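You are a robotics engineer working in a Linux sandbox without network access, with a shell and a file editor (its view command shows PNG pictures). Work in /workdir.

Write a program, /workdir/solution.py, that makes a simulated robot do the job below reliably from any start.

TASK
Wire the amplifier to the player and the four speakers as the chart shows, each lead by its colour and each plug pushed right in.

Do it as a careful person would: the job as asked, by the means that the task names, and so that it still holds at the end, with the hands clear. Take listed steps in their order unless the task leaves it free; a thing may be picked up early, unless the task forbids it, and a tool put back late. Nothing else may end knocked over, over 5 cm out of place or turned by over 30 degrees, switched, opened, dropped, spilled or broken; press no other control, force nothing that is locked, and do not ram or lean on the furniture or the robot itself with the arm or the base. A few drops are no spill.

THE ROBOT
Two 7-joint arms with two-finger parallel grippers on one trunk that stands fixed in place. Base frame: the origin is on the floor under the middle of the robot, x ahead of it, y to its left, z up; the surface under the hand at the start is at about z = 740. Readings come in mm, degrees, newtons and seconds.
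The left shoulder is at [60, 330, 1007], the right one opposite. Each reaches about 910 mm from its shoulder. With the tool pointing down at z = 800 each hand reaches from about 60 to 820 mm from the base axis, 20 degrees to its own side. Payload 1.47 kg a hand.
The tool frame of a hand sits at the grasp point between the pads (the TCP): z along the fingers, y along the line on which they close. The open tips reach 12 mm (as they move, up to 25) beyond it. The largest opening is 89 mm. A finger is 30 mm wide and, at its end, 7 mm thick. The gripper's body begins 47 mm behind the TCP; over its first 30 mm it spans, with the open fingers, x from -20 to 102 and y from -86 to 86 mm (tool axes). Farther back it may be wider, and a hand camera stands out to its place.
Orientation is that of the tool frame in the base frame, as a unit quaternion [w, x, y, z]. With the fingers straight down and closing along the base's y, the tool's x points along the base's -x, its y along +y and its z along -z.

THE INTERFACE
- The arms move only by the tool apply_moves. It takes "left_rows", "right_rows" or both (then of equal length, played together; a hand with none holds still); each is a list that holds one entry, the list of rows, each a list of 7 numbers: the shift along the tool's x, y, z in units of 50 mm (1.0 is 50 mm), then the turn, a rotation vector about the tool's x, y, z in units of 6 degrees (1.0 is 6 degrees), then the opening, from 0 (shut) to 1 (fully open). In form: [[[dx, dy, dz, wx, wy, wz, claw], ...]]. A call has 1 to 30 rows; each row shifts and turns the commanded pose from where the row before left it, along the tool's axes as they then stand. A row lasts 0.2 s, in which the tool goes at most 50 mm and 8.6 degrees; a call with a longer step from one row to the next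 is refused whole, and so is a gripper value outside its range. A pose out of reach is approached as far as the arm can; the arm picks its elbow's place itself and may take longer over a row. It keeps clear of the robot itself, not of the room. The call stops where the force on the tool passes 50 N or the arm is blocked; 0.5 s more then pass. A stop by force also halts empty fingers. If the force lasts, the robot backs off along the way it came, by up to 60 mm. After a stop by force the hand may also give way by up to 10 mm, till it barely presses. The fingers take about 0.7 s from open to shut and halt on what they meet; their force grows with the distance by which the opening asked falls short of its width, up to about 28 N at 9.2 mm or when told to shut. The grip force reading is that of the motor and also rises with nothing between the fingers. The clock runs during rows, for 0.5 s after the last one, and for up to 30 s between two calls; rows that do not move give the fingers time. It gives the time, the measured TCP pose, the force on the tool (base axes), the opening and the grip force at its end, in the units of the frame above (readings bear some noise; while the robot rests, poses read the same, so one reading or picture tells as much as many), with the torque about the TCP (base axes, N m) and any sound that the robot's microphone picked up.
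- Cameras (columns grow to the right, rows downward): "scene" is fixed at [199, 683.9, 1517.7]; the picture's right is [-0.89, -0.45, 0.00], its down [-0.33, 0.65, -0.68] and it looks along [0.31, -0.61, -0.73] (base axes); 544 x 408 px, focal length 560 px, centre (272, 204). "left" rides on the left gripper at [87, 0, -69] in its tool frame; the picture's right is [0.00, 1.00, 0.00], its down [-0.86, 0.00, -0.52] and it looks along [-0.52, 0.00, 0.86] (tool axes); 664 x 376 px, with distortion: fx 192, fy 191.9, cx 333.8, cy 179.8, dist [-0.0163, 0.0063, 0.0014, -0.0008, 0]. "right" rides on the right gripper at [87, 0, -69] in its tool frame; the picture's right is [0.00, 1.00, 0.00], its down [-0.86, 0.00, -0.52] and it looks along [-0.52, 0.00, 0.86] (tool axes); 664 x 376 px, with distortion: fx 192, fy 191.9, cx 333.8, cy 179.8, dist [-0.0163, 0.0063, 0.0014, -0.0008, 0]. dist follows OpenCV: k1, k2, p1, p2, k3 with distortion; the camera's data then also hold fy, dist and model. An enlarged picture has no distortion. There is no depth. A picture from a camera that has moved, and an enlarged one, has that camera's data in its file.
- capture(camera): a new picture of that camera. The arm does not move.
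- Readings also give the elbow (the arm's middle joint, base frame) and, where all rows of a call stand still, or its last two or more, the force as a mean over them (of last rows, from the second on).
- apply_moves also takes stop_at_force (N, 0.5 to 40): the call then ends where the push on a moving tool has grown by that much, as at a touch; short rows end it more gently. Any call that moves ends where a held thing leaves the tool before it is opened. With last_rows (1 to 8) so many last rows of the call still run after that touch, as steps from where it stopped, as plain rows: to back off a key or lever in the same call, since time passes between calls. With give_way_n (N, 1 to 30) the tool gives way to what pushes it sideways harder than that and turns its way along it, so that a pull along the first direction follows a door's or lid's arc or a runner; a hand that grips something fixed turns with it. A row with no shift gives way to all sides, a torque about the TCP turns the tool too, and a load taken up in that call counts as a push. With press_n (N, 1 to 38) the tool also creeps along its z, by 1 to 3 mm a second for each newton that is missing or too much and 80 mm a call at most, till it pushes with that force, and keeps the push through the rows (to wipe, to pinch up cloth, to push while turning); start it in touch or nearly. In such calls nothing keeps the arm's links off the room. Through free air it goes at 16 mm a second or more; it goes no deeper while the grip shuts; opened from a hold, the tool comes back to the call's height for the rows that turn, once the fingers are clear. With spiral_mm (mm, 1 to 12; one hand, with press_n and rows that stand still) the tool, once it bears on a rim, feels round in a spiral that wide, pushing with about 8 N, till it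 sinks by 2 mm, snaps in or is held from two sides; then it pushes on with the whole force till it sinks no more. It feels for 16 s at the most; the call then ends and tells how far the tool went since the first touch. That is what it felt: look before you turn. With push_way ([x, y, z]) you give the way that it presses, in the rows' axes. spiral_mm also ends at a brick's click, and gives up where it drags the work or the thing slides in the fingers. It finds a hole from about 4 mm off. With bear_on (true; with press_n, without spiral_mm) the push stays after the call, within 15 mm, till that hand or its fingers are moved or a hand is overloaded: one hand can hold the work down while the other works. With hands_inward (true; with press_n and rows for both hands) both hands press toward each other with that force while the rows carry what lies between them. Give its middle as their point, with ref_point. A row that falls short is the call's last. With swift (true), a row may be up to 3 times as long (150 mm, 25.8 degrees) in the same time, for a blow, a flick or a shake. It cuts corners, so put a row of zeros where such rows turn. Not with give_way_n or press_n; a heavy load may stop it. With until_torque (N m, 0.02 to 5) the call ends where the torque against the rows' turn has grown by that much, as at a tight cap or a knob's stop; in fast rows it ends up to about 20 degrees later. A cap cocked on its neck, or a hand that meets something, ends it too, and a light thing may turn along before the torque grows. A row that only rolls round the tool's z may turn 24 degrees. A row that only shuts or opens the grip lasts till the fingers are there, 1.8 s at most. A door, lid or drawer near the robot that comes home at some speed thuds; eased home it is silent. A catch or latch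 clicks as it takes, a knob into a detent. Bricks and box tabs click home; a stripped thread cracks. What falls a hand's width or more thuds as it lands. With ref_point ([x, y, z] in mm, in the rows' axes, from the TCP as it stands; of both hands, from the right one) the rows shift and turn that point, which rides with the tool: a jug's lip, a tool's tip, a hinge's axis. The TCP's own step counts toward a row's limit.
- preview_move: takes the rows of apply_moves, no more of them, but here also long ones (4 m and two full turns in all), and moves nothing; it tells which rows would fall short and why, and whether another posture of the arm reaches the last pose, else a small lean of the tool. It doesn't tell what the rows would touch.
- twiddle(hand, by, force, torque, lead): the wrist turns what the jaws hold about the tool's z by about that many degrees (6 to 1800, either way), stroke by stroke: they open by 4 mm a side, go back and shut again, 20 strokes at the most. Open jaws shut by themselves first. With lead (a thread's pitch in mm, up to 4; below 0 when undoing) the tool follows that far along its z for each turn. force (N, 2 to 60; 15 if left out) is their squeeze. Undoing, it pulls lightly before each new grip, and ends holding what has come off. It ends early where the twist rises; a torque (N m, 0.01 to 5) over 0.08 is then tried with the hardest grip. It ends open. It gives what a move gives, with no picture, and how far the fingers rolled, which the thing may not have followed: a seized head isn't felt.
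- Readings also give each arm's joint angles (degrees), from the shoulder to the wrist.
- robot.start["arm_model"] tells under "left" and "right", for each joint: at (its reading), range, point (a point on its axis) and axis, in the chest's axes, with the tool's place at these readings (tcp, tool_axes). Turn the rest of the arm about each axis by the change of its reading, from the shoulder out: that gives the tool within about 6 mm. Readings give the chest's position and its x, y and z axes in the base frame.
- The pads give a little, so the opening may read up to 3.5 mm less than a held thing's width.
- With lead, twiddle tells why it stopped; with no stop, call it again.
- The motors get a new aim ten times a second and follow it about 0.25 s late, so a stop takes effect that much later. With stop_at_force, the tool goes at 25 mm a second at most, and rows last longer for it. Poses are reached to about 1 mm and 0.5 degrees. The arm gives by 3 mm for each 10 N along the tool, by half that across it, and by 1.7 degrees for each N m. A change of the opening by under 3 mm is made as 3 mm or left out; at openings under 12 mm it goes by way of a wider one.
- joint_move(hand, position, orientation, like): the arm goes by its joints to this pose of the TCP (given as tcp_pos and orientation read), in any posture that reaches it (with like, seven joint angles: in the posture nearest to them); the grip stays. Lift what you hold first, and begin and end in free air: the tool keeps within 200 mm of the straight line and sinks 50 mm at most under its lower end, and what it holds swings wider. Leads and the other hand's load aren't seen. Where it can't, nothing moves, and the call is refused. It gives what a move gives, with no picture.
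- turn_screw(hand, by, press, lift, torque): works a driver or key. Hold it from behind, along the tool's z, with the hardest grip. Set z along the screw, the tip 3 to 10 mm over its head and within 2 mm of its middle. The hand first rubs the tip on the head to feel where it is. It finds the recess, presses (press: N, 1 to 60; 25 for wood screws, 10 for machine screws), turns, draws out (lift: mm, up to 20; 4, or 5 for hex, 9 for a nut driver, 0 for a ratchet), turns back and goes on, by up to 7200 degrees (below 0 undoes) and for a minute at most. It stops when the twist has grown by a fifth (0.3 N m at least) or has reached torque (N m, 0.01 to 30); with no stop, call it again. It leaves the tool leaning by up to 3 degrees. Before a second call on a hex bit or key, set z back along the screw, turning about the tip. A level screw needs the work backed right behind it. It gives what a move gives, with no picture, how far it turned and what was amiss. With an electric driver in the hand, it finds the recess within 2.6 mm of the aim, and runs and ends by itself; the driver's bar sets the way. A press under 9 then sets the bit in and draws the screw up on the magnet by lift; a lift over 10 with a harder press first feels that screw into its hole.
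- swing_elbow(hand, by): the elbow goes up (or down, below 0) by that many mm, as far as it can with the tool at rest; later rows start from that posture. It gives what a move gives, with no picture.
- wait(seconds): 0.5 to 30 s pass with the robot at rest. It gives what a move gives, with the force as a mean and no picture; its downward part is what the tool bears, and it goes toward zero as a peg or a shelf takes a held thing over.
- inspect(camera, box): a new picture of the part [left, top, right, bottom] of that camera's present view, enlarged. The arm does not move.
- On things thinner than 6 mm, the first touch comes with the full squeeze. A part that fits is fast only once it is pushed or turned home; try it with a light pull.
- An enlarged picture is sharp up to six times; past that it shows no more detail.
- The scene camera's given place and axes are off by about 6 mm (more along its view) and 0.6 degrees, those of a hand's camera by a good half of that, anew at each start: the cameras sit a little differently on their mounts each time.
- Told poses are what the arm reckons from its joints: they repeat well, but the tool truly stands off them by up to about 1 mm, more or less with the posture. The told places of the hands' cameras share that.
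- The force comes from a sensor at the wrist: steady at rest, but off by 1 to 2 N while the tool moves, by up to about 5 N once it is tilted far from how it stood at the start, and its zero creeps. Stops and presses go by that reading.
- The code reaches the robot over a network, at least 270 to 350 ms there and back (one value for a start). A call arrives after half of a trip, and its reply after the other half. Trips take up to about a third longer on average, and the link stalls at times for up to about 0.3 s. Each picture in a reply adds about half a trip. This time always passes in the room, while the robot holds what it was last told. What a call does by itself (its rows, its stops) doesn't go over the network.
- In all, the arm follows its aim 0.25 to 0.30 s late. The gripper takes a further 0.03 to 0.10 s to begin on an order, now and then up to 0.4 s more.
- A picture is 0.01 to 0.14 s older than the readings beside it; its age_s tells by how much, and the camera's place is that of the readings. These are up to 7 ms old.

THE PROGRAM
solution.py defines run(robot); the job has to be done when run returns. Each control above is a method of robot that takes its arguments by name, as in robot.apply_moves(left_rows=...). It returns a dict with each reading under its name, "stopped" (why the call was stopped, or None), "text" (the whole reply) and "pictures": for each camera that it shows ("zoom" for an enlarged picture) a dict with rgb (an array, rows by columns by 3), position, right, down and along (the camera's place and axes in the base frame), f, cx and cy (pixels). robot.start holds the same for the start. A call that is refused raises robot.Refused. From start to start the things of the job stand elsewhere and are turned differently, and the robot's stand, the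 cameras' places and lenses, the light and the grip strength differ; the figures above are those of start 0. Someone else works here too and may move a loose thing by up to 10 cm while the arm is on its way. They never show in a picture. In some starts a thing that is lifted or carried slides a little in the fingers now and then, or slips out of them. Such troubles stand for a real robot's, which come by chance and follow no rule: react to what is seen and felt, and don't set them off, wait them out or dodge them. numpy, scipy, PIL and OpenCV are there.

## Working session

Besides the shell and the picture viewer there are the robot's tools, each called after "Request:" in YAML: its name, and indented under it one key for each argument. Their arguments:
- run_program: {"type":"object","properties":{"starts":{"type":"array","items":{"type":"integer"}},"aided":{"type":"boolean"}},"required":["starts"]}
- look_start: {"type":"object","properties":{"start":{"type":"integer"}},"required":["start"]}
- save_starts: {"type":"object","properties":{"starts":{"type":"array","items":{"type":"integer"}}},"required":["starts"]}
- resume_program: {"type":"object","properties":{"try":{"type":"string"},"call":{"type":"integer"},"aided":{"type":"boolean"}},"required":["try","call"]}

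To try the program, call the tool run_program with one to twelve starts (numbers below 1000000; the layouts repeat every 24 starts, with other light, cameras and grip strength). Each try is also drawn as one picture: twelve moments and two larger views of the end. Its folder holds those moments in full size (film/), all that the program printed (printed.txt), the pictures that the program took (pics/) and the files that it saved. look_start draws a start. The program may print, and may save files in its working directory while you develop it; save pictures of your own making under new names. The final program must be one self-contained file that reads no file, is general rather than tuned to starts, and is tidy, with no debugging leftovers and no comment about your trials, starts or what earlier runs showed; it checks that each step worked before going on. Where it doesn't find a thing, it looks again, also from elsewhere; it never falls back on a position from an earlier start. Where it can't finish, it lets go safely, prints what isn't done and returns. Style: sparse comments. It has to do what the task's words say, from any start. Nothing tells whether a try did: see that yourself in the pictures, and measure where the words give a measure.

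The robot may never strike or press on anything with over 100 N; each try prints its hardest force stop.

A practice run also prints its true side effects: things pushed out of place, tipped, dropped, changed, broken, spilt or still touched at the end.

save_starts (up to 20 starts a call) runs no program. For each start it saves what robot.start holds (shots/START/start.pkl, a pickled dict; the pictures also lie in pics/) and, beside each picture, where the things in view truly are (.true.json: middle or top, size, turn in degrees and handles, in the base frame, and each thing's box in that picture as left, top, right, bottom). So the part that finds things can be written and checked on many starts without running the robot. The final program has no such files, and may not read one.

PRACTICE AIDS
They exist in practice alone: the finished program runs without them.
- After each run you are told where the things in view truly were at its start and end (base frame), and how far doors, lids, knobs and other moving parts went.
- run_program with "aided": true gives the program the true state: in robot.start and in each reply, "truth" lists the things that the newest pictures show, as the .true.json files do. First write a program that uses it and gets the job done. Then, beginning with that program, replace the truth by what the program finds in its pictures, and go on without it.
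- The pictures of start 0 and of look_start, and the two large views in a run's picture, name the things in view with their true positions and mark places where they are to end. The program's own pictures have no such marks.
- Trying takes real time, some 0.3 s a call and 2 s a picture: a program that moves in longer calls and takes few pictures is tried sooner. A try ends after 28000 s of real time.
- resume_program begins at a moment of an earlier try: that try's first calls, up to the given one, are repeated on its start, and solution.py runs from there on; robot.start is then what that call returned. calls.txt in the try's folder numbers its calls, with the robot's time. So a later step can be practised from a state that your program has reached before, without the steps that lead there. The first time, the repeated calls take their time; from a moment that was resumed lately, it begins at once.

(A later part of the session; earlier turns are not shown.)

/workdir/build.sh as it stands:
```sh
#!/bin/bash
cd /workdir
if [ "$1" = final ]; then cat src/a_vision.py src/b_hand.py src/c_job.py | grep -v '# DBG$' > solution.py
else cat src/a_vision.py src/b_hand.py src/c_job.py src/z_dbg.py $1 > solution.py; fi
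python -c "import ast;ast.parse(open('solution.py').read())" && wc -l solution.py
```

View /workdir/tmp/m0.png

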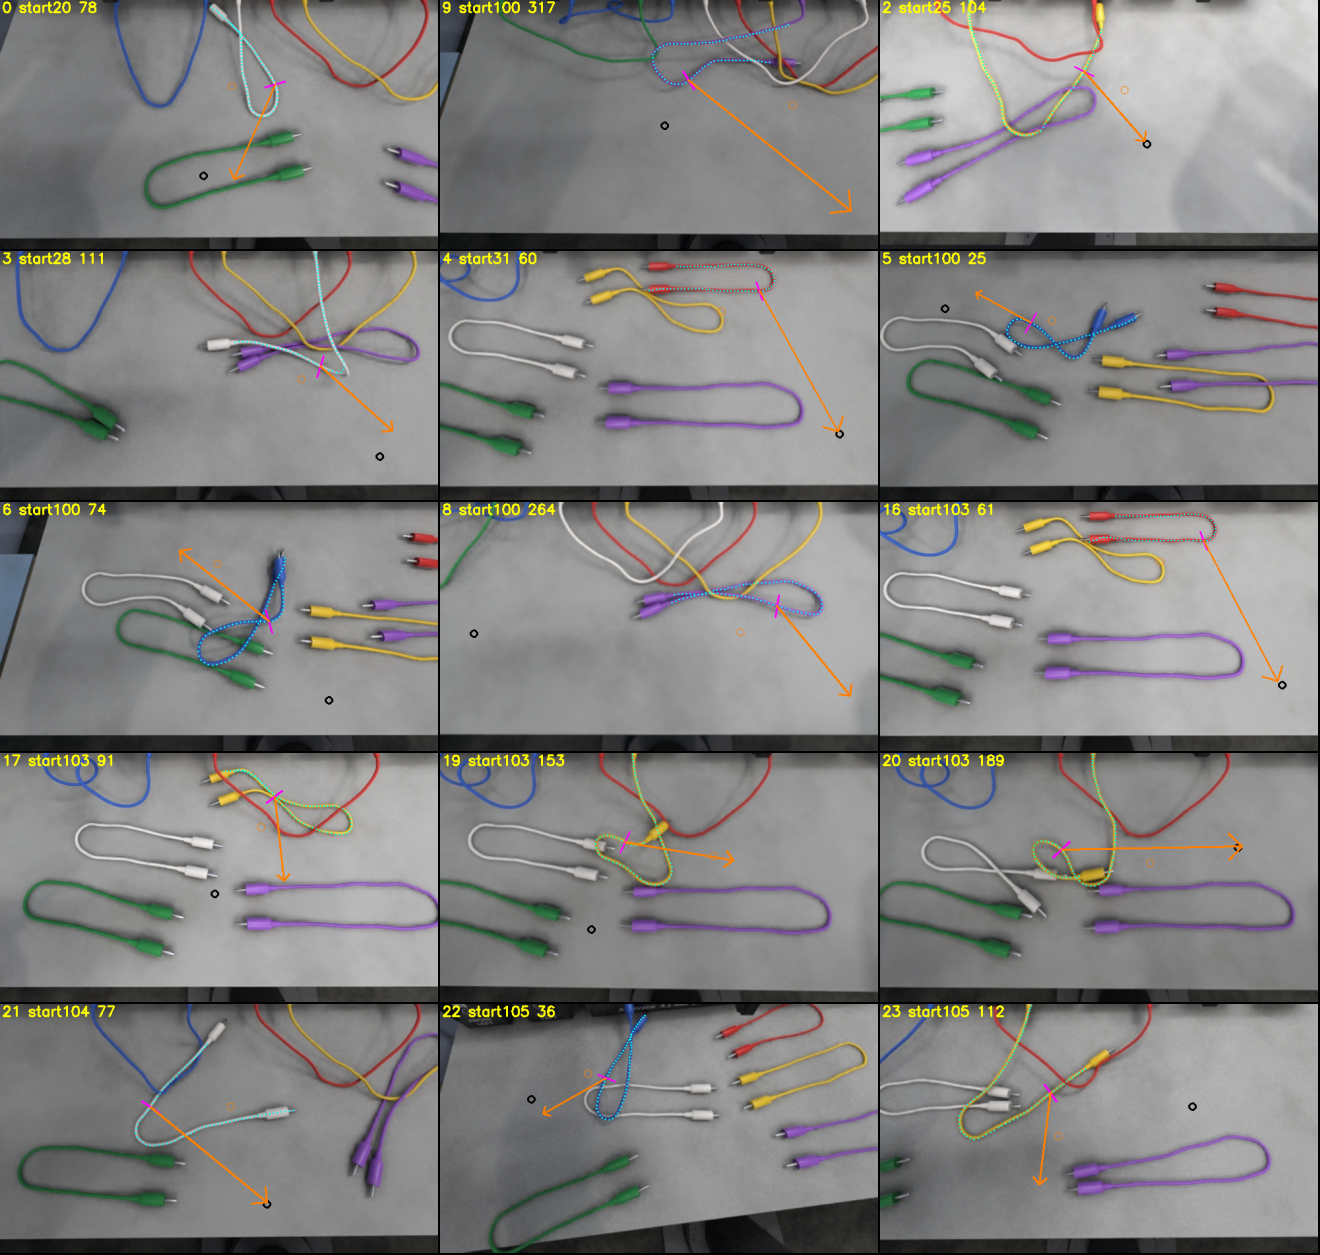

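```bash
cd /workdir && ./build.sh && cp -r src src_v6
```

```text
1523 solution.py
```

Request:
run_program:
  starts: [100,103,108,109,110,111,112,113,114,115,116,117]

```text
start 100: the program ran to its end; ended at 1388 s after 626 calls; force stops 0; side effects: none; picture: runs/027_start100/film.png
truly, at the start (base frame, mm): white audio lead middle [458.0, 347.0, 743.0]; white jack plug middle [443.0, 247.0, 746.0], turned 146.0 degrees; white jack plug middle [413.0, 267.0, 746.0], turned 147.0 degrees; red audio lead middle [487.0, -136.0, 743.0]; red jack plug middle [519.0, -41.0, 746.0], turned -9.0 degrees; red jack plug middle [484.0, -36.0, 746.0], turned 172.0 degrees; green audio lead middle [393.0, 297.0, 743.0]; green jack plug middle [382.0, 198.0, 746.0], turned 161.0 degrees; green jack plug middle [348.0, 210.0, 746.0], turned 160.0 degrees; blue audio lead middle [525.0, 179.0, 743.0]; blue jack plug middle [522.0, 80.0, 746.0], turned 169.0 degrees; blue jack plug middle [487.0, 88.0, 746.0], turned 169.0 degrees; yellow audio lead middle [391.0, 7.0, 742.0]; yellow jack plug middle [421.0, 115.0, 746.0], turned -7.0 degrees; yellow jack plug middle [386.0, 119.0, 746.0], turned 174.0 degrees; purple audio lead middle [417.0, -89.0, 743.0]
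truly, at the end (base frame, mm): white audio lead middle [512.0, 76.0, 772.0]; white jack plug middle [574.0, 155.0, 785.0], turned 79.0 degrees; white jack plug middle [574.0, -46.0, 785.0], turned -91.0 degrees; red audio lead middle [496.0, 10.0, 764.0]; red jack plug middle [574.0, -91.0, 785.0], turned 85.0 degrees; red jack plug middle [574.0, 113.0, 785.0], turned -88.0 degrees; green audio lead middle [491.0, 328.0, 768.0]; green jack plug middle [574.0, 418.0, 785.0], turned 91.0 degrees; green jack plug middle [574.0, 239.0, 785.0], turned -91.0 degrees; blue audio lead middle [497.0, 237.0, 770.0]; blue jack plug middle [574.0, 331.0, 785.0], turned -90.0 degrees; blue jack plug middle [574.0, 197.0, 785.0], turned -91.0 degrees; yellow audio lead middle [531.0, -64.0, 788.0]; yellow jack plug middle [574.0, -173.0, 785.0], turned 81.0 degrees; yellow jack plug middle [574.0, 71.0, 785.0], turned -89.0 degrees; purple audio lead middle [525.0, -125.0, 781.0]

start 103: the program ran to its end; ended at 1483 s after 660 calls; force stops 0; side effects: none; picture: runs/027_start103/film.png
truly, at the start (base frame, mm): white audio lead middle [395.0, 231.0, 743.0]; white jack plug middle [396.0, 132.0, 746.0], turned 170.0 degrees; white jack plug middle [360.0, 138.0, 746.0], turned 170.0 degrees; red audio lead middle [488.0, -75.0, 743.0]; red jack plug middle [504.0, 24.0, 746.0], turned 1.0 degrees; red jack plug middle [468.0, 23.0, 746.0], turned -179.0 degrees; green audio lead middle [321.0, 276.0, 743.0]; green jack plug middle [317.0, 177.0, 746.0], turned 167.0 degrees; green jack plug middle [282.0, 185.0, 746.0], turned 167.0 degrees; blue audio lead middle [448.0, 300.0, 755.0]; blue jack plug middle [496.0, 256.0, 746.0], turned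 -163.0 degrees; blue jack plug middle [461.0, 245.0, 746.0], turned 18.0 degrees; yellow audio lead middle [450.0, 12.0, 742.0]; yellow jack plug middle [489.0, 115.0, 746.0], turned 21.0 degrees; yellow jack plug middle [456.0, 102.0, 746.0], turned -159.0 degrees; purple audio lead middle [322.0, -55.0, 742.0]
truly, at the end (base frame, mm): white audio lead middle [447.0, 58.0, 766.0]; white jack plug middle [524.0, 160.0, 785.0], turned 91.0 degrees; white jack plug middle [524.0, -45.0, 785.0], turned -91.0 degrees; red audio lead middle [446.0, 12.0, 764.0]; red jack plug middle [524.0, -88.0, 785.0], turned 88.0 degrees; red jack plug middle [524.0, 118.0, 785.0], turned -89.0 degrees; green audio lead middle [440.0, 334.0, 773.0]; green jack plug middle [524.0, 424.0, 785.0], turned 140.0 degrees; green jack plug middle [524.0, 244.0, 785.0], turned -91.0 degrees; blue audio lead middle [468.0, 263.0, 782.0]; blue jack plug middle [524.0, 331.0, 785.0], turned 92.0 degrees; blue jack plug middle [524.0, 202.0, 785.0], turned 90.0 degrees; yellow audio lead middle [449.0, -44.0, 768.0]; yellow jack plug middle [524.0, -179.0, 785.0], turned 89.0 degrees; yellow jack plug middle [524.0, 76.0, 785.0], turned -89.0 degrees; purple audio lead middle [435.0, -117.0, 765.0]

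start 108: the program ran to its end; ended at 2919 s after 1496 calls; force stops 0; side effects: none; picture: runs/027_start108/film.png
truly, at the start (base frame, mm): white audio lead middle [322.0, 318.0, 743.0]; white jack plug middle [354.0, 224.0, 746.0], turned -171.0 degrees; white jack plug middle [318.0, 219.0, 746.0], turned -171.0 degrees; red audio lead middle [447.0, 39.0, 743.0]; red jack plug middle [457.0, 139.0, 746.0], turned 6.0 degrees; red jack plug middle [422.0, 135.0, 746.0], turned -174.0 degrees; green audio lead middle [261.0, 423.0, 743.0]; green jack plug middle [284.0, 327.0, 746.0], turned -177.0 degrees; green jack plug middle [248.0, 325.0, 746.0], turned -177.0 degrees; blue audio lead middle [402.0, 435.0, 743.0]; blue jack plug middle [422.0, 338.0, 746.0], turned -177.0 degrees; blue jack plug middle [386.0, 337.0, 746.0], turned -177.0 degrees; yellow audio lead middle [243.0, 98.0, 742.0]; yellow jack plug middle [276.0, 205.0, 746.0], turned 168.0 degrees; yellow jack plug middle [240.0, 210.0, 746.0], turned 173.0 degrees; purple audio lead middle [318.0, 18.0, 742.0]
truly, at the end (base frame, mm): white audio lead middle [417.0, 143.0, 783.0]; white jack plug middle [474.0, 48.0, 785.0], turned 89.0 degrees; white jack plug middle [474.0, 257.0, 785.0], turned -88.0 degrees; red audio lead middle [412.0, 120.0, 777.0]; red jack plug middle [474.0, 4.0, 785.0], turned 88.0 degrees; red jack plug middle [474.0, 215.0, 785.0], turned 89.0 degrees; green audio lead middle [390.0, 433.0, 770.0]; green jack plug middle [474.0, 522.0, 785.0], turned -126.0 degrees; green jack plug middle [474.0, 342.0, 785.0], turned -91.0 degrees; blue audio lead middle [385.0, 365.0, 764.0]; blue jack plug middle [473.0, 429.0, 785.0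], turned -123.0 degrees; blue jack plug middle [474.0, 300.0, 785.0], turned -91.0 degrees; yellow audio lead middle [394.0, 45.0, 762.0]; yellow jack plug middle [473.0, -79.0, 785.0], turned 83.0 degrees; yellow jack plug middle [474.0, 173.0, 785.0], turned -89.0 degrees; purple audio lead middle [397.0, -28.0, 770.0]

start 109: the program ran to its end; ended at 1540 s after 677 calls; force stops 0; side effects: none; picture: runs/027_start109/film.png
truly, at the start (base frame, mm): white audio lead middle [352.0, 301.0, 743.0]; white jack plug middle [354.0, 202.0, 746.0], turned 171.0 degrees; white jack plug middle [319.0, 208.0, 746.0], turned 171.0 degrees; red audio lead middle [327.0, -7.0, 743.0]; red jack plug middle [345.0, 91.0, 746.0], turned 0.0 degrees; red jack plug middle [309.0, 91.0, 746.0], turned -180.0 degrees; green audio lead middle [258.0, 267.0, 743.0]; green jack plug middle [260.0, 168.0, 746.0], turned 171.0 degrees; green jack plug middle [225.0, 174.0, 746.0], turned 171.0 degrees; blue audio lead middle [432.0, 126.0, 746.0]; blue jack plug middle [423.0, 32.0, 746.0], turned 173.0 degrees; blue jack plug middle [388.0, 36.0, 746.0], turned 173.0 degrees; yellow audio lead middle [435.0, 8.0, 742.0]; yellow jack plug middle [430.0, 122.0, 746.0], turned 20.0 degrees; yellow jack plug middle [397.0, 110.0, 746.0], turned -163.0 degrees; purple audio lead middle [224.0, -175.0, 742.0]
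truly, at the end (base frame, mm): white audio lead middle [396.0, 67.0, 770.0]; white jack plug middle [474.0, 171.0, 785.0], turned 94.0 degrees; white jack plug middle [474.0, -39.0, 785.0], turned -91.0 degrees; red audio lead middle [398.0, 22.0, 764.0]; red jack plug middle [474.0, -83.0, 785.0], turned -62.0 degrees; red jack plug middle [474.0, 129.0, 785.0], turned -89.0 degrees; green audio lead middle [391.0, 342.0, 765.0]; green jack plug middle [474.0, 425.0, 785.0], turned 98.0 degrees; green jack plug middle [474.0, 255.0, 785.0], turned -91.0 degrees; blue audio lead middle [404.0, 249.0, 766.0]; blue jack plug middle [474.0, 316.0, 785.0], turned -93.0 degrees; blue jack plug middle [474.0, 213.0, 785.0], turned 90.0 degrees; yellow audio lead middle [416.0, -42.0, 769.0]; yellow jack plug middle [474.0, -166.0, 785.0], turned -89.0 degrees; yellow jack plug middle [474.0, 87.0, 785.0], turned 89.0 degrees; purple audio lead middle [392.0, -114.0, 765.0]

start 110: the program ran to its end; ended at 3136 s after 1648 calls; force stops 0; side effects: none; picture: runs/027_start110/film.png
truly, at the start (base frame, mm): white audio lead middle [319.0, 192.0, 745.0]; white jack plug middle [348.0, 94.0, 746.0], turned -172.0 degrees; white jack plug middle [304.0, 94.0, 746.0], turned -164.0 degrees; red audio lead middle [397.0, -46.0, 744.0]; red jack plug middle [430.0, 46.0, 746.0], turned 163.0 degrees; red jack plug middle [396.0, 56.0, 746.0], turned 163.0 degrees; green audio lead middle [300.0, 196.0, 744.0]; green jack plug middle [265.0, 102.0, 746.0], turned -34.0 degrees; green jack plug middle [233.0, 125.0, 746.0], turned -30.0 degrees; blue audio lead middle [434.0, 255.0, 743.0]; blue jack plug middle [419.0, 156.0, 746.0],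 turned 152.0 degrees; blue jack plug middle [387.0, 173.0, 746.0], turned -28.0 degrees; yellow audio lead middle [391.0, -173.0, 742.0]; yellow jack plug middle [364.0, -64.0, 746.0], turned 22.0 degrees; yellow jack plug middle [331.0, -78.0, 746.0], turned -157.0 degrees; purple audio lead middle [279.0, -111.0, 742.0]
truly, at the end (base frame, mm): white audio lead middle [433.0, 106.0, 788.0]; white jack plug middle [474.0, 159.0, 785.0], turned -92.0 degrees; white jack plug middle [473.0, -29.0, 785.0], turned -95.0 degrees; red audio lead middle [403.0, 5.0, 769.0]; red jack plug middle [474.0, 117.0, 785.0], turned -89.0 degrees; red jack plug middle [470.0, -73.0, 785.0], turned -93.0 degrees; green audio lead middle [437.0, 296.0, 784.0]; green jack plug middle [474.0, 424.0, 785.0], turned 91.0 degrees; green jack plug middle [477.0, 254.0, 752.0], turned -17.0 degrees; blue audio lead middle [386.0, 261.0, 764.0]; blue jack plug middle [474.0, 333.0, 785.0], turned -145.0 degrees; blue jack plug middle [474.0, 201.0, 785.0], turned -91.0 degrees; yellow audio lead middle [396.0, -46.0, 764.0]; yellow jack plug middle [474.0, -181.0, 785.0], turned 88.0 degrees; yellow jack plug middle [473.0, 75.0, 784.0], turned -86.0 degrees; purple audio lead middle [387.0, -121.0, 763.0]

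start 111: the program ran to its end; ended at 1239 s after 562 calls; force stops 0; side effects: none; picture: runs/027_start111/film.png
truly, at the start (base frame, mm): white audio lead middle [351.0, 320.0, 743.0]; white jack plug middle [365.0, 220.0, 746.0], turned 174.0 degrees; white jack plug middle [330.0, 224.0, 746.0], turned 174.0 degrees; red audio lead middle [414.0, -110.0, 743.0]; red jack plug middle [418.0, -10.0, 746.0], turned 8.0 degrees; red jack plug middle [383.0, -15.0, 746.0], turned -172.0 degrees; green audio lead middle [315.0, 196.0, 743.0]; green jack plug middle [320.0, 97.0, 746.0], turned 172.0 degrees; green jack plug middle [284.0, 102.0, 746.0], turned 172.0 degrees; blue audio lead middle [414.0, 187.0, 743.0]; blue jack plug middle [404.0, 90.0, 746.0], turned 165.0 degrees; blue jack plug middle [370.0, 100.0, 746.0], turned 165.0 degrees; yellow audio lead middle [351.0, -87.0, 744.0]; yellow jack plug middle [371.0, 17.0, 746.0], turned 2.0 degrees; yellow jack plug middle [342.0, 29.0, 746.0], turned -177.0 degrees; purple audio lead middle [315.0, -83.0, 744.0]
truly, at the end (base frame, mm): white audio lead middle [397.0, 60.0, 768.0]; white jack plug middle [474.0, 161.0, 785.0], turned 93.0 degrees; white jack plug middle [474.0, -44.0, 785.0], turned -93.0 degrees; red audio lead middle [403.0, -1.0, 768.0]; red jack plug middle [474.0, -88.0, 785.0], turned 34.0 degrees; red jack plug middle [473.0, 119.0, 785.0], turned -88.0 degrees; green audio lead middle [390.0, 339.0, 780.0]; green jack plug middle [474.0, 432.0, 785.0], turned -106.0 degrees; green jack plug middle [474.0, 246.0, 785.0], turned -91.0 degrees; blue audio lead middle [388.0, 280.0, 770.0]; blue jack plug middle [474.0, 339.0, 785.0], turned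 101.0 degrees; blue jack plug middle [474.0, 204.0, 785.0], turned -90.0 degrees; yellow audio lead middle [399.0, -48.0, 766.0]; yellow jack plug middle [474.0, -182.0, 785.0], turned -90.0 degrees; yellow jack plug middle [474.0, 77.0, 785.0], turned -89.0 degrees; purple audio lead middle [389.0, -120.0, 764.0]

start 112: the program ran to its end; ended at 1360 s after 626 calls; force stops 0; side effects: none; picture: runs/027_start112/film.png
truly, at the start (base frame, mm): white audio lead middle [323.0, 331.0, 743.0]; white jack plug middle [351.0, 236.0, 746.0], turned -174.0 degrees; white jack plug middle [315.0, 232.0, 746.0], turned 6.0 degrees; red audio lead middle [374.0, -106.0, 743.0]; red jack plug middle [424.0, -20.0, 746.0], turned -20.0 degrees; red jack plug middle [390.0, -8.0, 746.0], turned 161.0 degrees; green audio lead middle [298.0, 225.0, 743.0]; green jack plug middle [307.0, 125.0, 746.0], turned 156.0 degrees; green jack plug middle [275.0, 140.0, 746.0], turned -169.0 degrees; blue audio lead middle [383.0, 185.0, 743.0]; blue jack plug middle [431.0, 105.0, 746.0], turned -147.0 degrees; blue jack plug middle [400.0, 86.0, 746.0], turned 33.0 degrees; yellow audio lead middle [313.0, -100.0, 742.0]; yellow jack plug middle [348.0, 6.0, 746.0], turned -13.0 degrees; yellow jack plug middle [314.0, 12.0, 746.0], turned 171.0 degrees; purple audio lead middle [250.0, -82.0, 742.0]
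truly, at the end (base frame, mm): white audio lead middle [400.0, 62.0, 768.0]; white jack plug middle [474.0, 168.0, 785.0], turned 91.0 degrees; white jack plug middle [474.0, -47.0, 785.0], turned -91.0 degrees; red audio lead middle [399.0, 17.0, 765.0]; red jack plug middle [474.0, -90.0, 785.0], turned 55.0 degrees; red jack plug middle [474.0, 126.0, 785.0], turned -89.0 degrees; green audio lead middle [393.0, 333.0, 766.0]; green jack plug middle [474.0, 426.0, 785.0], turned -90.0 degrees; green jack plug middle [474.0, 253.0, 785.0], turned -91.0 degrees; blue audio lead middle [397.0, 284.0, 775.0]; blue jack plug middle [474.0, 211.0, 785.0], turned -90.0 degrees; blue jack plug middle [474.0, 334.0, 785.0], turned -91.0 degrees; yellow audio lead middle [394.0, -48.0, 764.0]; yellow jack plug middle [474.0, -180.0, 785.0], turned 78.0 degrees; yellow jack plug middle [474.0, 84.0, 785.0], turned -89.0 degrees; purple audio lead middle [391.0, -116.0, 766.0]

start 113: the program ran to its end; ended at 1118 s after 507 calls; force stops 0; side effects: none; picture: runs/027_start113/film.png
truly, at the start (base frame, mm): white audio lead middle [435.0, 261.0, 743.0]; white jack plug middle [441.0, 161.0, 746.0], turned -2.0 degrees; white jack plug middle [408.0, 167.0, 746.0], turned 172.0 degrees; red audio lead middle [507.0, -52.0, 743.0]; red jack plug middle [532.0, 45.0, 746.0], turned -5.0 degrees; red jack plug middle [497.0, 48.0, 746.0], turned 176.0 degrees; green audio lead middle [380.0, 206.0, 743.0]; green jack plug middle [370.0, 109.0, 746.0], turned -27.0 degrees; green jack plug middle [335.0, 117.0, 746.0], turned 162.0 degrees; blue audio lead middle [522.0, 236.0, 743.0]; blue jack plug middle [519.0, 137.0, 746.0], turned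 169.0 degrees; blue jack plug middle [484.0, 145.0, 746.0], turned 169.0 degrees; yellow audio lead middle [441.0, -123.0, 742.0]; yellow jack plug middle [458.0, -11.0, 746.0], turned 1.0 degrees; yellow jack plug middle [422.0, -12.0, 746.0], turned -178.0 degrees; purple audio lead middle [311.0, -121.0, 741.0]
truly, at the end (base frame, mm): white audio lead middle [496.0, 66.0, 768.0]; white jack plug middle [574.0, 166.0, 785.0], turned 92.0 degrees; white jack plug middle [574.0, -37.0, 785.0], turned -92.0 degrees; red audio lead middle [497.0, 22.0, 770.0]; red jack plug middle [574.0, 124.0, 785.0], turned -90.0 degrees; red jack plug middle [574.0, -81.0, 785.0], turned -91.0 degrees; green audio lead middle [489.0, 336.0, 769.0]; green jack plug middle [574.0, 419.0, 785.0], turned 95.0 degrees; green jack plug middle [574.0, 251.0, 785.0], turned -91.0 degrees; blue audio lead middle [484.0, 268.0, 764.0]; blue jack plug middle [574.0, 326.0, 785.0], turned 96.0 degrees; blue jack plug middle [574.0, 209.0, 785.0], turned -91.0 degrees; yellow audio lead middle [493.0, -50.0, 764.0]; yellow jack plug middle [574.0, -181.0, 785.0], turned -81.0 degrees; yellow jack plug middle [574.0, 82.0, 785.0], turned -89.0 degrees; purple audio lead middle [490.0, -117.0, 766.0]

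start 114: the program ran to its end; ended at 1239 s after 561 calls; force stops 0; side effects: none; picture: runs/027_start114/film.png
truly, at the start (base frame, mm): white audio lead middle [428.0, 261.0, 743.0]; white jack plug middle [442.0, 162.0, 746.0], turned 178.0 degrees; white jack plug middle [406.0, 164.0, 746.0], turned 178.0 degrees; red audio lead middle [495.0, -73.0, 743.0]; red jack plug middle [529.0, 22.0, 746.0], turned -10.0 degrees; red jack plug middle [494.0, 27.0, 746.0], turned 171.0 degrees; green audio lead middle [368.0, 228.0, 743.0]; green jack plug middle [373.0, 130.0, 746.0], turned 172.0 degrees; green jack plug middle [337.0, 135.0, 746.0], turned 172.0 degrees; blue audio lead middle [514.0, 299.0, 743.0]; blue jack plug middle [537.0, 204.0, 746.0], turned -176.0 degrees; blue jack plug middle [501.0, 202.0, 746.0], turned -176.0 degrees; yellow audio lead middle [434.0, -91.0, 742.0]; yellow jack plug middle [445.0, 21.0, 746.0], turned 3.0 degrees; yellow jack plug middle [409.0, 19.0, 746.0], turned -176.0 degrees; purple audio lead middle [330.0, -122.0, 742.0]
truly, at the end (base frame, mm): white audio lead middle [496.0, 57.0, 768.0]; white jack plug middle [574.0, 160.0, 785.0], turned 106.0 degrees; white jack plug middle [573.0, -49.0, 785.0], turned -91.0 degrees; red audio lead middle [498.0, 9.0, 768.0]; red jack plug middle [574.0, -93.0, 785.0], turned 85.0 degrees; red jack plug middle [574.0, 118.0, 785.0], turned -90.0 degrees; green audio lead middle [492.0, 336.0, 766.0]; green jack plug middle [574.0, 426.0, 785.0], turned 139.0 degrees; green jack plug middle [574.0, 245.0, 785.0], turned -91.0 degrees; blue audio lead middle [493.0, 261.0, 767.0]; blue jack plug middle [574.0, 203.0, 785.0],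 turned -91.0 degrees; blue jack plug middle [574.0, 322.0, 785.0], turned -92.0 degrees; yellow audio lead middle [501.0, -55.0, 769.0]; yellow jack plug middle [574.0, 76.0, 785.0], turned -89.0 degrees; yellow jack plug middle [574.0, -185.0, 785.0], turned -90.0 degrees; purple audio lead middle [490.0, -123.0, 767.0]

start 115: the program ran to its end; ended at 3645 s after 1511 calls; force stops 0; side effects: none; picture: runs/027_start115/film.png
truly, at the start (base frame, mm): white audio lead middle [433.0, 240.0, 743.0]; white jack plug middle [453.0, 142.0, 746.0], turned -179.0 degrees; white jack plug middle [417.0, 142.0, 746.0], turned -179.0 degrees; red audio lead middle [533.0, -60.0, 743.0]; red jack plug middle [529.0, 42.0, 746.0], turned 30.0 degrees; red jack plug middle [498.0, 24.0, 746.0], turned -150.0 degrees; green audio lead middle [320.0, 242.0, 743.0]; green jack plug middle [369.0, 156.0, 746.0], turned -161.0 degrees; green jack plug middle [335.0, 144.0, 746.0], turned -161.0 degrees; blue audio lead middle [536.0, 305.0, 743.0]; blue jack plug middle [540.0, 207.0, 746.0], turned 173.0 degrees; blue jack plug middle [504.0, 212.0, 746.0], turned 173.0 degrees; yellow audio lead middle [420.0, -150.0, 745.0]; yellow jack plug middle [441.0, -41.0, 746.0], turned -3.0 degrees; yellow jack plug middle [412.0, -37.0, 746.0], turned -6.0 degrees; purple audio lead middle [406.0, -54.0, 742.0]
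truly, at the end (base frame, mm): white audio lead middle [433.0, 240.0, 743.0]; white jack plug middle [453.0, 142.0, 746.0], turned 1.0 degrees; white jack plug middle [417.0, 142.0, 746.0], turned -179.0 degrees; red audio lead middle [506.0, 12.0, 770.0]; red jack plug middle [574.0, 116.0, 785.0], turned -90.0 degrees; red jack plug middle [574.0, -88.0, 785.0], turned -89.0 degrees; green audio lead middle [320.0, 242.0, 743.0]; green jack plug middle [369.0, 156.0, 746.0], turned -161.0 degrees; green jack plug middle [335.0, 144.0, 746.0], turned -161.0 degrees; blue audio lead middle [485.0, 263.0, 766.0]; blue jack plug middle [574.0, 329.0, 785.0], turned 91.0 degrees; blue jack plug middle [574.0, 200.0, 785.0], turned 90.0 degrees; yellow audio lead middle [383.0, -589.0, 762.0]; yellow jack plug middle [400.0, -443.0, 785.0], turned 162.0 degrees; yellow jack plug middle [366.0, -558.0, 746.0], turned -109.0 degrees; purple audio lead middle [409.0, -55.0, 742.0]

start 116: the program ran to its end; ended at 1238 s after 535 calls; force stops 0; side effects: none; picture: runs/027_start116/film.png
truly, at the start (base frame, mm): white audio lead middle [336.0, 309.0, 743.0]; white jack plug middle [388.0, 224.0, 746.0], turned -159.0 degrees; white jack plug middle [354.0, 211.0, 746.0], turned -159.0 degrees; red audio lead middle [455.0, -44.0, 743.0]; red jack plug middle [471.0, 55.0, 746.0], turned 1.0 degrees; red jack plug middle [435.0, 54.0, 746.0], turned -178.0 degrees; green audio lead middle [303.0, 207.0, 743.0]; green jack plug middle [341.0, 115.0, 746.0], turned -168.0 degrees; green jack plug middle [305.0, 108.0, 746.0], turned -168.0 degrees; blue audio lead middle [463.0, 272.0, 743.0]; blue jack plug middle [474.0, 175.0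, 746.0], turned 177.0 degrees; blue jack plug middle [438.0, 177.0, 746.0], turned 177.0 degrees; yellow audio lead middle [380.0, -124.0, 742.0]; yellow jack plug middle [398.0, -13.0, 746.0], turned -1.0 degrees; yellow jack plug middle [362.0, -13.0, 746.0], turned -179.0 degrees; purple audio lead middle [267.0, -141.0, 742.0]
truly, at the end (base frame, mm): white audio lead middle [444.0, 71.0, 770.0]; white jack plug middle [524.0, 165.0, 785.0], turned -96.0 degrees; white jack plug middle [524.0, -30.0, 785.0], turned -91.0 degrees; red audio lead middle [444.0, 20.0, 768.0]; red jack plug middle [524.0, -74.0, 785.0], turned -68.0 degrees; red jack plug middle [524.0, 123.0, 785.0], turned -90.0 degrees; green audio lead middle [441.0, 335.0, 765.0]; green jack plug middle [524.0, 420.0, 785.0], turned 91.0 degrees; green jack plug middle [524.0, 249.0, 785.0], turned -92.0 degrees; blue audio lead middle [443.0, 267.0, 767.0]; blue jack plug middle [524.0, 207.0, 785.0], turned -90.0 degrees; blue jack plug middle [524.0, 328.0, 785.0], turned -90.0 degrees; yellow audio lead middle [437.0, -43.0, 767.0]; yellow jack plug middle [524.0, -167.0, 785.0], turned -90.0 degrees; yellow jack plug middle [524.0, 81.0, 785.0], turned -89.0 degrees; purple audio lead middle [436.0, -115.0, 769.0]

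start 117: the program ran to its end; ended at 1426 s after 636 calls; force stops 0; side effects: none; picture: runs/027_start117/film.png
truly, at the start (base frame, mm): white audio lead middle [357.0, 192.0, 743.0]; white jack plug middle [348.0, 92.0, 746.0], turned 161.0 degrees; white jack plug middle [314.0, 103.0, 746.0], turned 162.0 degrees; red audio lead middle [396.0, -64.0, 743.0]; red jack plug middle [424.0, 33.0, 746.0], turned -6.0 degrees; red jack plug middle [388.0, 36.0, 746.0], turned 175.0 degrees; green audio lead middle [272.0, 323.0, 743.0]; green jack plug middle [271.0, 224.0, 746.0], turned 169.0 degrees; green jack plug middle [235.0, 232.0, 746.0], turned 169.0 degrees; blue audio lead middle [441.0, 334.0, 743.0]; blue jack plug middle [430.0, 234.0, 746.0], turned 157.0 degrees; blue jack plug middle [397.0, 248.0, 746.0], turned -24.0 degrees; yellow audio lead middle [336.0, -100.0, 742.0]; yellow jack plug middle [350.0, 12.0, 746.0], turned 1.0 degrees; yellow jack plug middle [314.0, 11.0, 746.0], turned 2.0 degrees; purple audio lead middle [283.0, -144.0, 742.0]
truly, at the end (base frame, mm): white audio lead middle [394.0, 56.0, 772.0]; white jack plug middle [474.0, 157.0, 785.0], turned 95.0 degrees; white jack plug middle [474.0, -46.0, 785.0], turned -91.0 degrees; red audio lead middle [397.0, 9.0, 768.0]; red jack plug middle [474.0, -90.0, 785.0], turned -83.0 degrees; red jack plug middle [474.0, 115.0, 785.0], turned -90.0 degrees; green audio lead middle [394.0, 337.0, 765.0]; green jack plug middle [474.0, 430.0, 785.0], turned 104.0 degrees; green jack plug middle [474.0, 242.0, 785.0], turned -92.0 degrees; blue audio lead middle [394.0, 270.0, 774.0]; blue jack plug middle [473.0, 199.0, 785.0], turned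 -90.0 degrees; blue jack plug middle [474.0, 331.0, 785.0], turned -91.0 degrees; yellow audio lead middle [391.0, -59.0, 770.0]; yellow jack plug middle [474.0, -186.0, 785.0], turned -90.0 degrees; yellow jack plug middle [474.0, 73.0, 785.0], turned -90.0 degrees; purple audio lead middle [385.0, -123.0, 771.0]
```

```bash
cd /workdir && for d in runs/027_*; do echo "$d $(grep -E 'END' $d/log.txt | tr '\n' ' ') setbacks $(grep -c '^!! Setback' $d/log.txt)"; done; python tmp/sm.py '027_start115' | cut -c1-260 | head -30;  python tmp/sm.py '027_start110' | cut -c1-260
```

```text
runs/027_start100 [1387] END 12 2030.7  setbacks 0
runs/027_start103 [1483] END 12 1875.6  setbacks 0
runs/027_start108 [2919] END 12 4482.5  setbacks 28
runs/027_start109 [1539] END 12 2144.9  setbacks 1
runs/027_start110 [3135] END 11 3923.4  setbacks 41
runs/027_start111 [1238] END 12 1796.2  setbacks 0
runs/027_start112 [1359] END 12 1866.0  setbacks 0
runs/027_start113 [1117] END 12 1540.9  setbacks 0
runs/027_start114 [1238] END 12 1667.9  setbacks 0
runs/027_start115 [3644] END 5 3998.1  setbacks 34
runs/027_start116 [1237] END 12 1647.2  setbacks 0
runs/027_start117 [1426] END 12 1867.5  setbacks 1
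== 027_start115
   cal0.51 cal0.66 push:AMP push:RL push:PLA push:FR push:RR
  [288] blue S v29 ((546.3,246.5,745.2),15.3,-0.54,0.82) g0.07 l (15.2,0,8,0,23) (direct) z0.00 h20.1/11.2 s-0.40 d1.83 SPIRAL10.5 d14.7 R(T,0.00)
  [492] red S v51 ((450.0,33.8,746.3),109.3,-3.0,0.78) g0.00 l (108.5,0,12,0,23) (direct) z0.00 h21.5/11.2 s-0.20 d2.87 SPIRAL8.6 d16.2 R(T,0.00)
  [671] yellow S v71 ((442.3,30.6,745.1),74.7,-1.30,0.80) g0.25 r (-285.3,0,12,0,23) (direct) z0.00 h20.8/11.2 s-0.60 d2.69 SPIRAL20.6 d22.8 d24.5 R(F,None) !!the yellow plug did not stay in(v73) R(F,None) R(F,None)
  [880] yellow SS v98 ((542.9,-153.5,745.7),81.3,-3.1,0.80) g6.1 r (-277.9,-14,-22,0,18) () z3.12 TUG0.80/100.0 pull(-0.49,(363.1,-112.2,742.0)) <thud> !!not found: FR(v113) !!not found: FR(v126) !!not found: FR(v139) !!not found: FR(v152)
  [1295] yellow SSSSSSS !!no loose yellow plug in sight(v159) !!not found: FR(v172) !!not found: FR(v185) !!not found: FR(v198) !!not found: FR(v211) R(F,None) !!not found: FR(v225) !!not found: FR(v238) !!not found: FR(v251) !!not found: FR(v264)
  [2040] yellow SSSSSSS !!no loose yellow plug in sight(v271) !!not found: FR(v284) !!not found: FR(v297) !!not found: FR(v310) !!not found: FR(v323) R(F,None) !!not found: FR(v337) !!not found: FR(v350) !!not found: FR(v363) !!not found: FR(v376)
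  [2772] yellow SSSSSSS TUGinf/None !!no free stretch of the yellow cable shows(v384) !!not found: FR(v397) !!not found: FR(v410) !!not found: FR(v423) !!not found: FR(v436) R(F,None) !!not found: FR(v450) !!not found: FR(v463) !!not found: FR(v476) !!not foun
  [3523] yellow SSSSSSS !!no loose yellow plug in sight(v496) !!not found: FR(v509) !!Not done: the yellow lead is not plugged into AMPLIFIER.(v509) !!Not done: the white lead is not plugged into AMPLIFIER.(v509) !!Not done: the white lead is not plugged into 
   attempts 16 lay 6
== 027_start110
   cal0.38 cal0.43 push:AMP push:RL push:FR
  [415] yellow S v47 ((372.9,17.2,747.1),113.3,-6.0,0.70) g2.00 r (-245.7,0,12,0,23) (crowded,covered) z0.80 h22.3/11.1 LAY3.0 <left the tool>
  [734] yellow S v79 ((416.2,-47.9,745.8),28.9,2.45,0.70) g2.07 r (28.9,0,-22,0,23) (covered) z0.00 h20.6/11.7 LAY0.71 <CAUGHT(405.6,-57.7,848.5)(0.10,0.20,-0.80)> <CAUGHT(408.1,-53.2,855.4)(0.70,0.30,-1.10)> push:PLA
  [811] yellow S v86 ((389.7,-65.3,749.6),1.51,-16.9,0.49) g1.92 r (1.51,0,12,0,23) (covered) z0.12 h21.3/10.8 LAY0.88 push:PLA
  [874] yellow S v93 ((412.8,-89.5,749.1),-4.4,-16.4,0.84) g3.7 r (-4.4,0,8,0,23) (direct,crowded) z2.74 TUG0.95/115.0 pull(-0.45,(237.7,44.2,742.0)) push:AMP push:PLA
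  [1273] green SSSSSSS !!no loose green plug in sight(v138) R(F,None)
  [1310] green SSSSSSS !!no loose green plug in sight(v150) R(F,None)
  [1350] green SSSSSSS TUGinf/None !!no free stretch of the green cable shows(v163) R(F,None)
  [1393] green SSSSSSS !!no loose green plug in sight(v175) R(F,None)
  [1426] green SSSSSSS !!no loose green plug in sight(v187) R(F,None)
  [1462] green SSSSSSS TUGinf/None !!no free stretch of the green cable shows(v200) R(F,None)
  [1504] green SSSSSSS !!no loose green plug in sight(v212) R(F,None)
  [1540] green SSSSSSS !!no loose green plug in sight(v224) R(F,None)
  [1579] green SSSSSSS TUGinf/None !!no free stretch of the green cable shows(v237) R(F,None)
  [1623] green SSSSSSS !!no loose green plug in sight(v249) R(F,None)
  [1656] green SSSSSSS !!no loose green plug in sight(v261) R(F,None)
  [1694] green SSSSSSS TUGinf/None !!no free stretch of the green cable shows(v274) R(F,None)
  [1732] green SSSSSSS !!no loose green plug in sight(v286) R(F,None)
  [1857] purple S v303 ((260.0,-38.2,747.1),93.3,-2.91,0.85) g0.00 l (92.6,0,12,0,23) (direct) z0.00 h20.4/11.7 s-0.00 d8.0 d9.6 d15.9 R(T,0.20)...........
  [1977] green SSSSSSS !!no loose green plug in sight(v327) R(F,None)
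  [2015] green SSSSSSS !!no loose green plug in sight(v339) R(F,None)
  [2051] green SSSSSSS TUGinf/None !!no free stretch of the green cable shows(v352) R(F,None)
  [2095] green SSSSSSS !!no loose green plug in sight(v364) R(F,None)
  [2133] green SSSSSSS !!no loose green plug in sight(v376) R(F,None)
  [2168] green SSSSSSS TUGinf/None !!no free stretch of the green cable shows(v389) R(F,None)
  [2209] green SSSSSSS !!no loose green plug in sight(v401) R(F,None)
  [2247] green SSSSSSS !!no loose green plug in sight(v413) R(F,None)
  [2283] green SSSSSSS TUGinf/None !!no free stretch of the green cable shows(v426) R(F,None)
  [2327] green SSSSSSS !!no loose green plug in sight(v438) R(F,None)
  [2364] green SSSSSSS !!no loose green plug in sight(v450) R(F,None)
  [2400] green SSSSSSS TUGinf/None !!no free stretch of the green cable shows(v463) R(F,None)
  [2441] green SSSSSSS !!no loose green plug in sight(v475) R(F,None)
  [2477] green SSSSSSS !!no loose green plug in sight(v487) R(F,None) R(T,0.00)..........
  [2564] green SSSSSSS !!no loose green plug in sight(v512) R(F,None)
  [2601] green SSSSSSS !!no loose green plug in sight(v524) R(F,None)
  [2638] green SSSSSSS TUGinf/None !!no free stretch of the green cable shows(v537) R(F,None)
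  [2681] green SSSSSSS !!no loose green plug in sight(v549) R(F,None)
  [2718] green SSSSSSS !!no loose green plug in sight(v561) R(F,None)
  [2755] green SSSSSSS TUGinf/None !!no free stretch of the green cable shows(v574) R(F,None)
  [2797] green SSSSSSS !!no loose green plug in sight(v586) R(F,None)
  [2836] green SSSSSSS !!no loose green plug in sight(v598) R(F,None)
  [2872] green SSSSSSS TUGinf/None !!no free stretch of the green cable shows(v611) R(F,None)
  [2916] green SSSSSSS !!no loose green plug in sight(v623) R(F,None)
  [2949] green SSSSSSS !!no loose green plug in sight(v635) R(F,None)
  [2985] green SSSSSSS TUGinf/None !!no free stretch of the green cable shows(v648) R(F,None)
  [3028] green SSSSSSS !!no loose green plug in sight(v660) R(F,None)
  [3062] green SSSSSSS !!no loose green plug in sight(v672) R(F,None) R(T,0.00).......... !!Not done: the green lead is not plugged into AMPLIFIER.(v688) END [3135] 11
   attempts 60 lay 7
```

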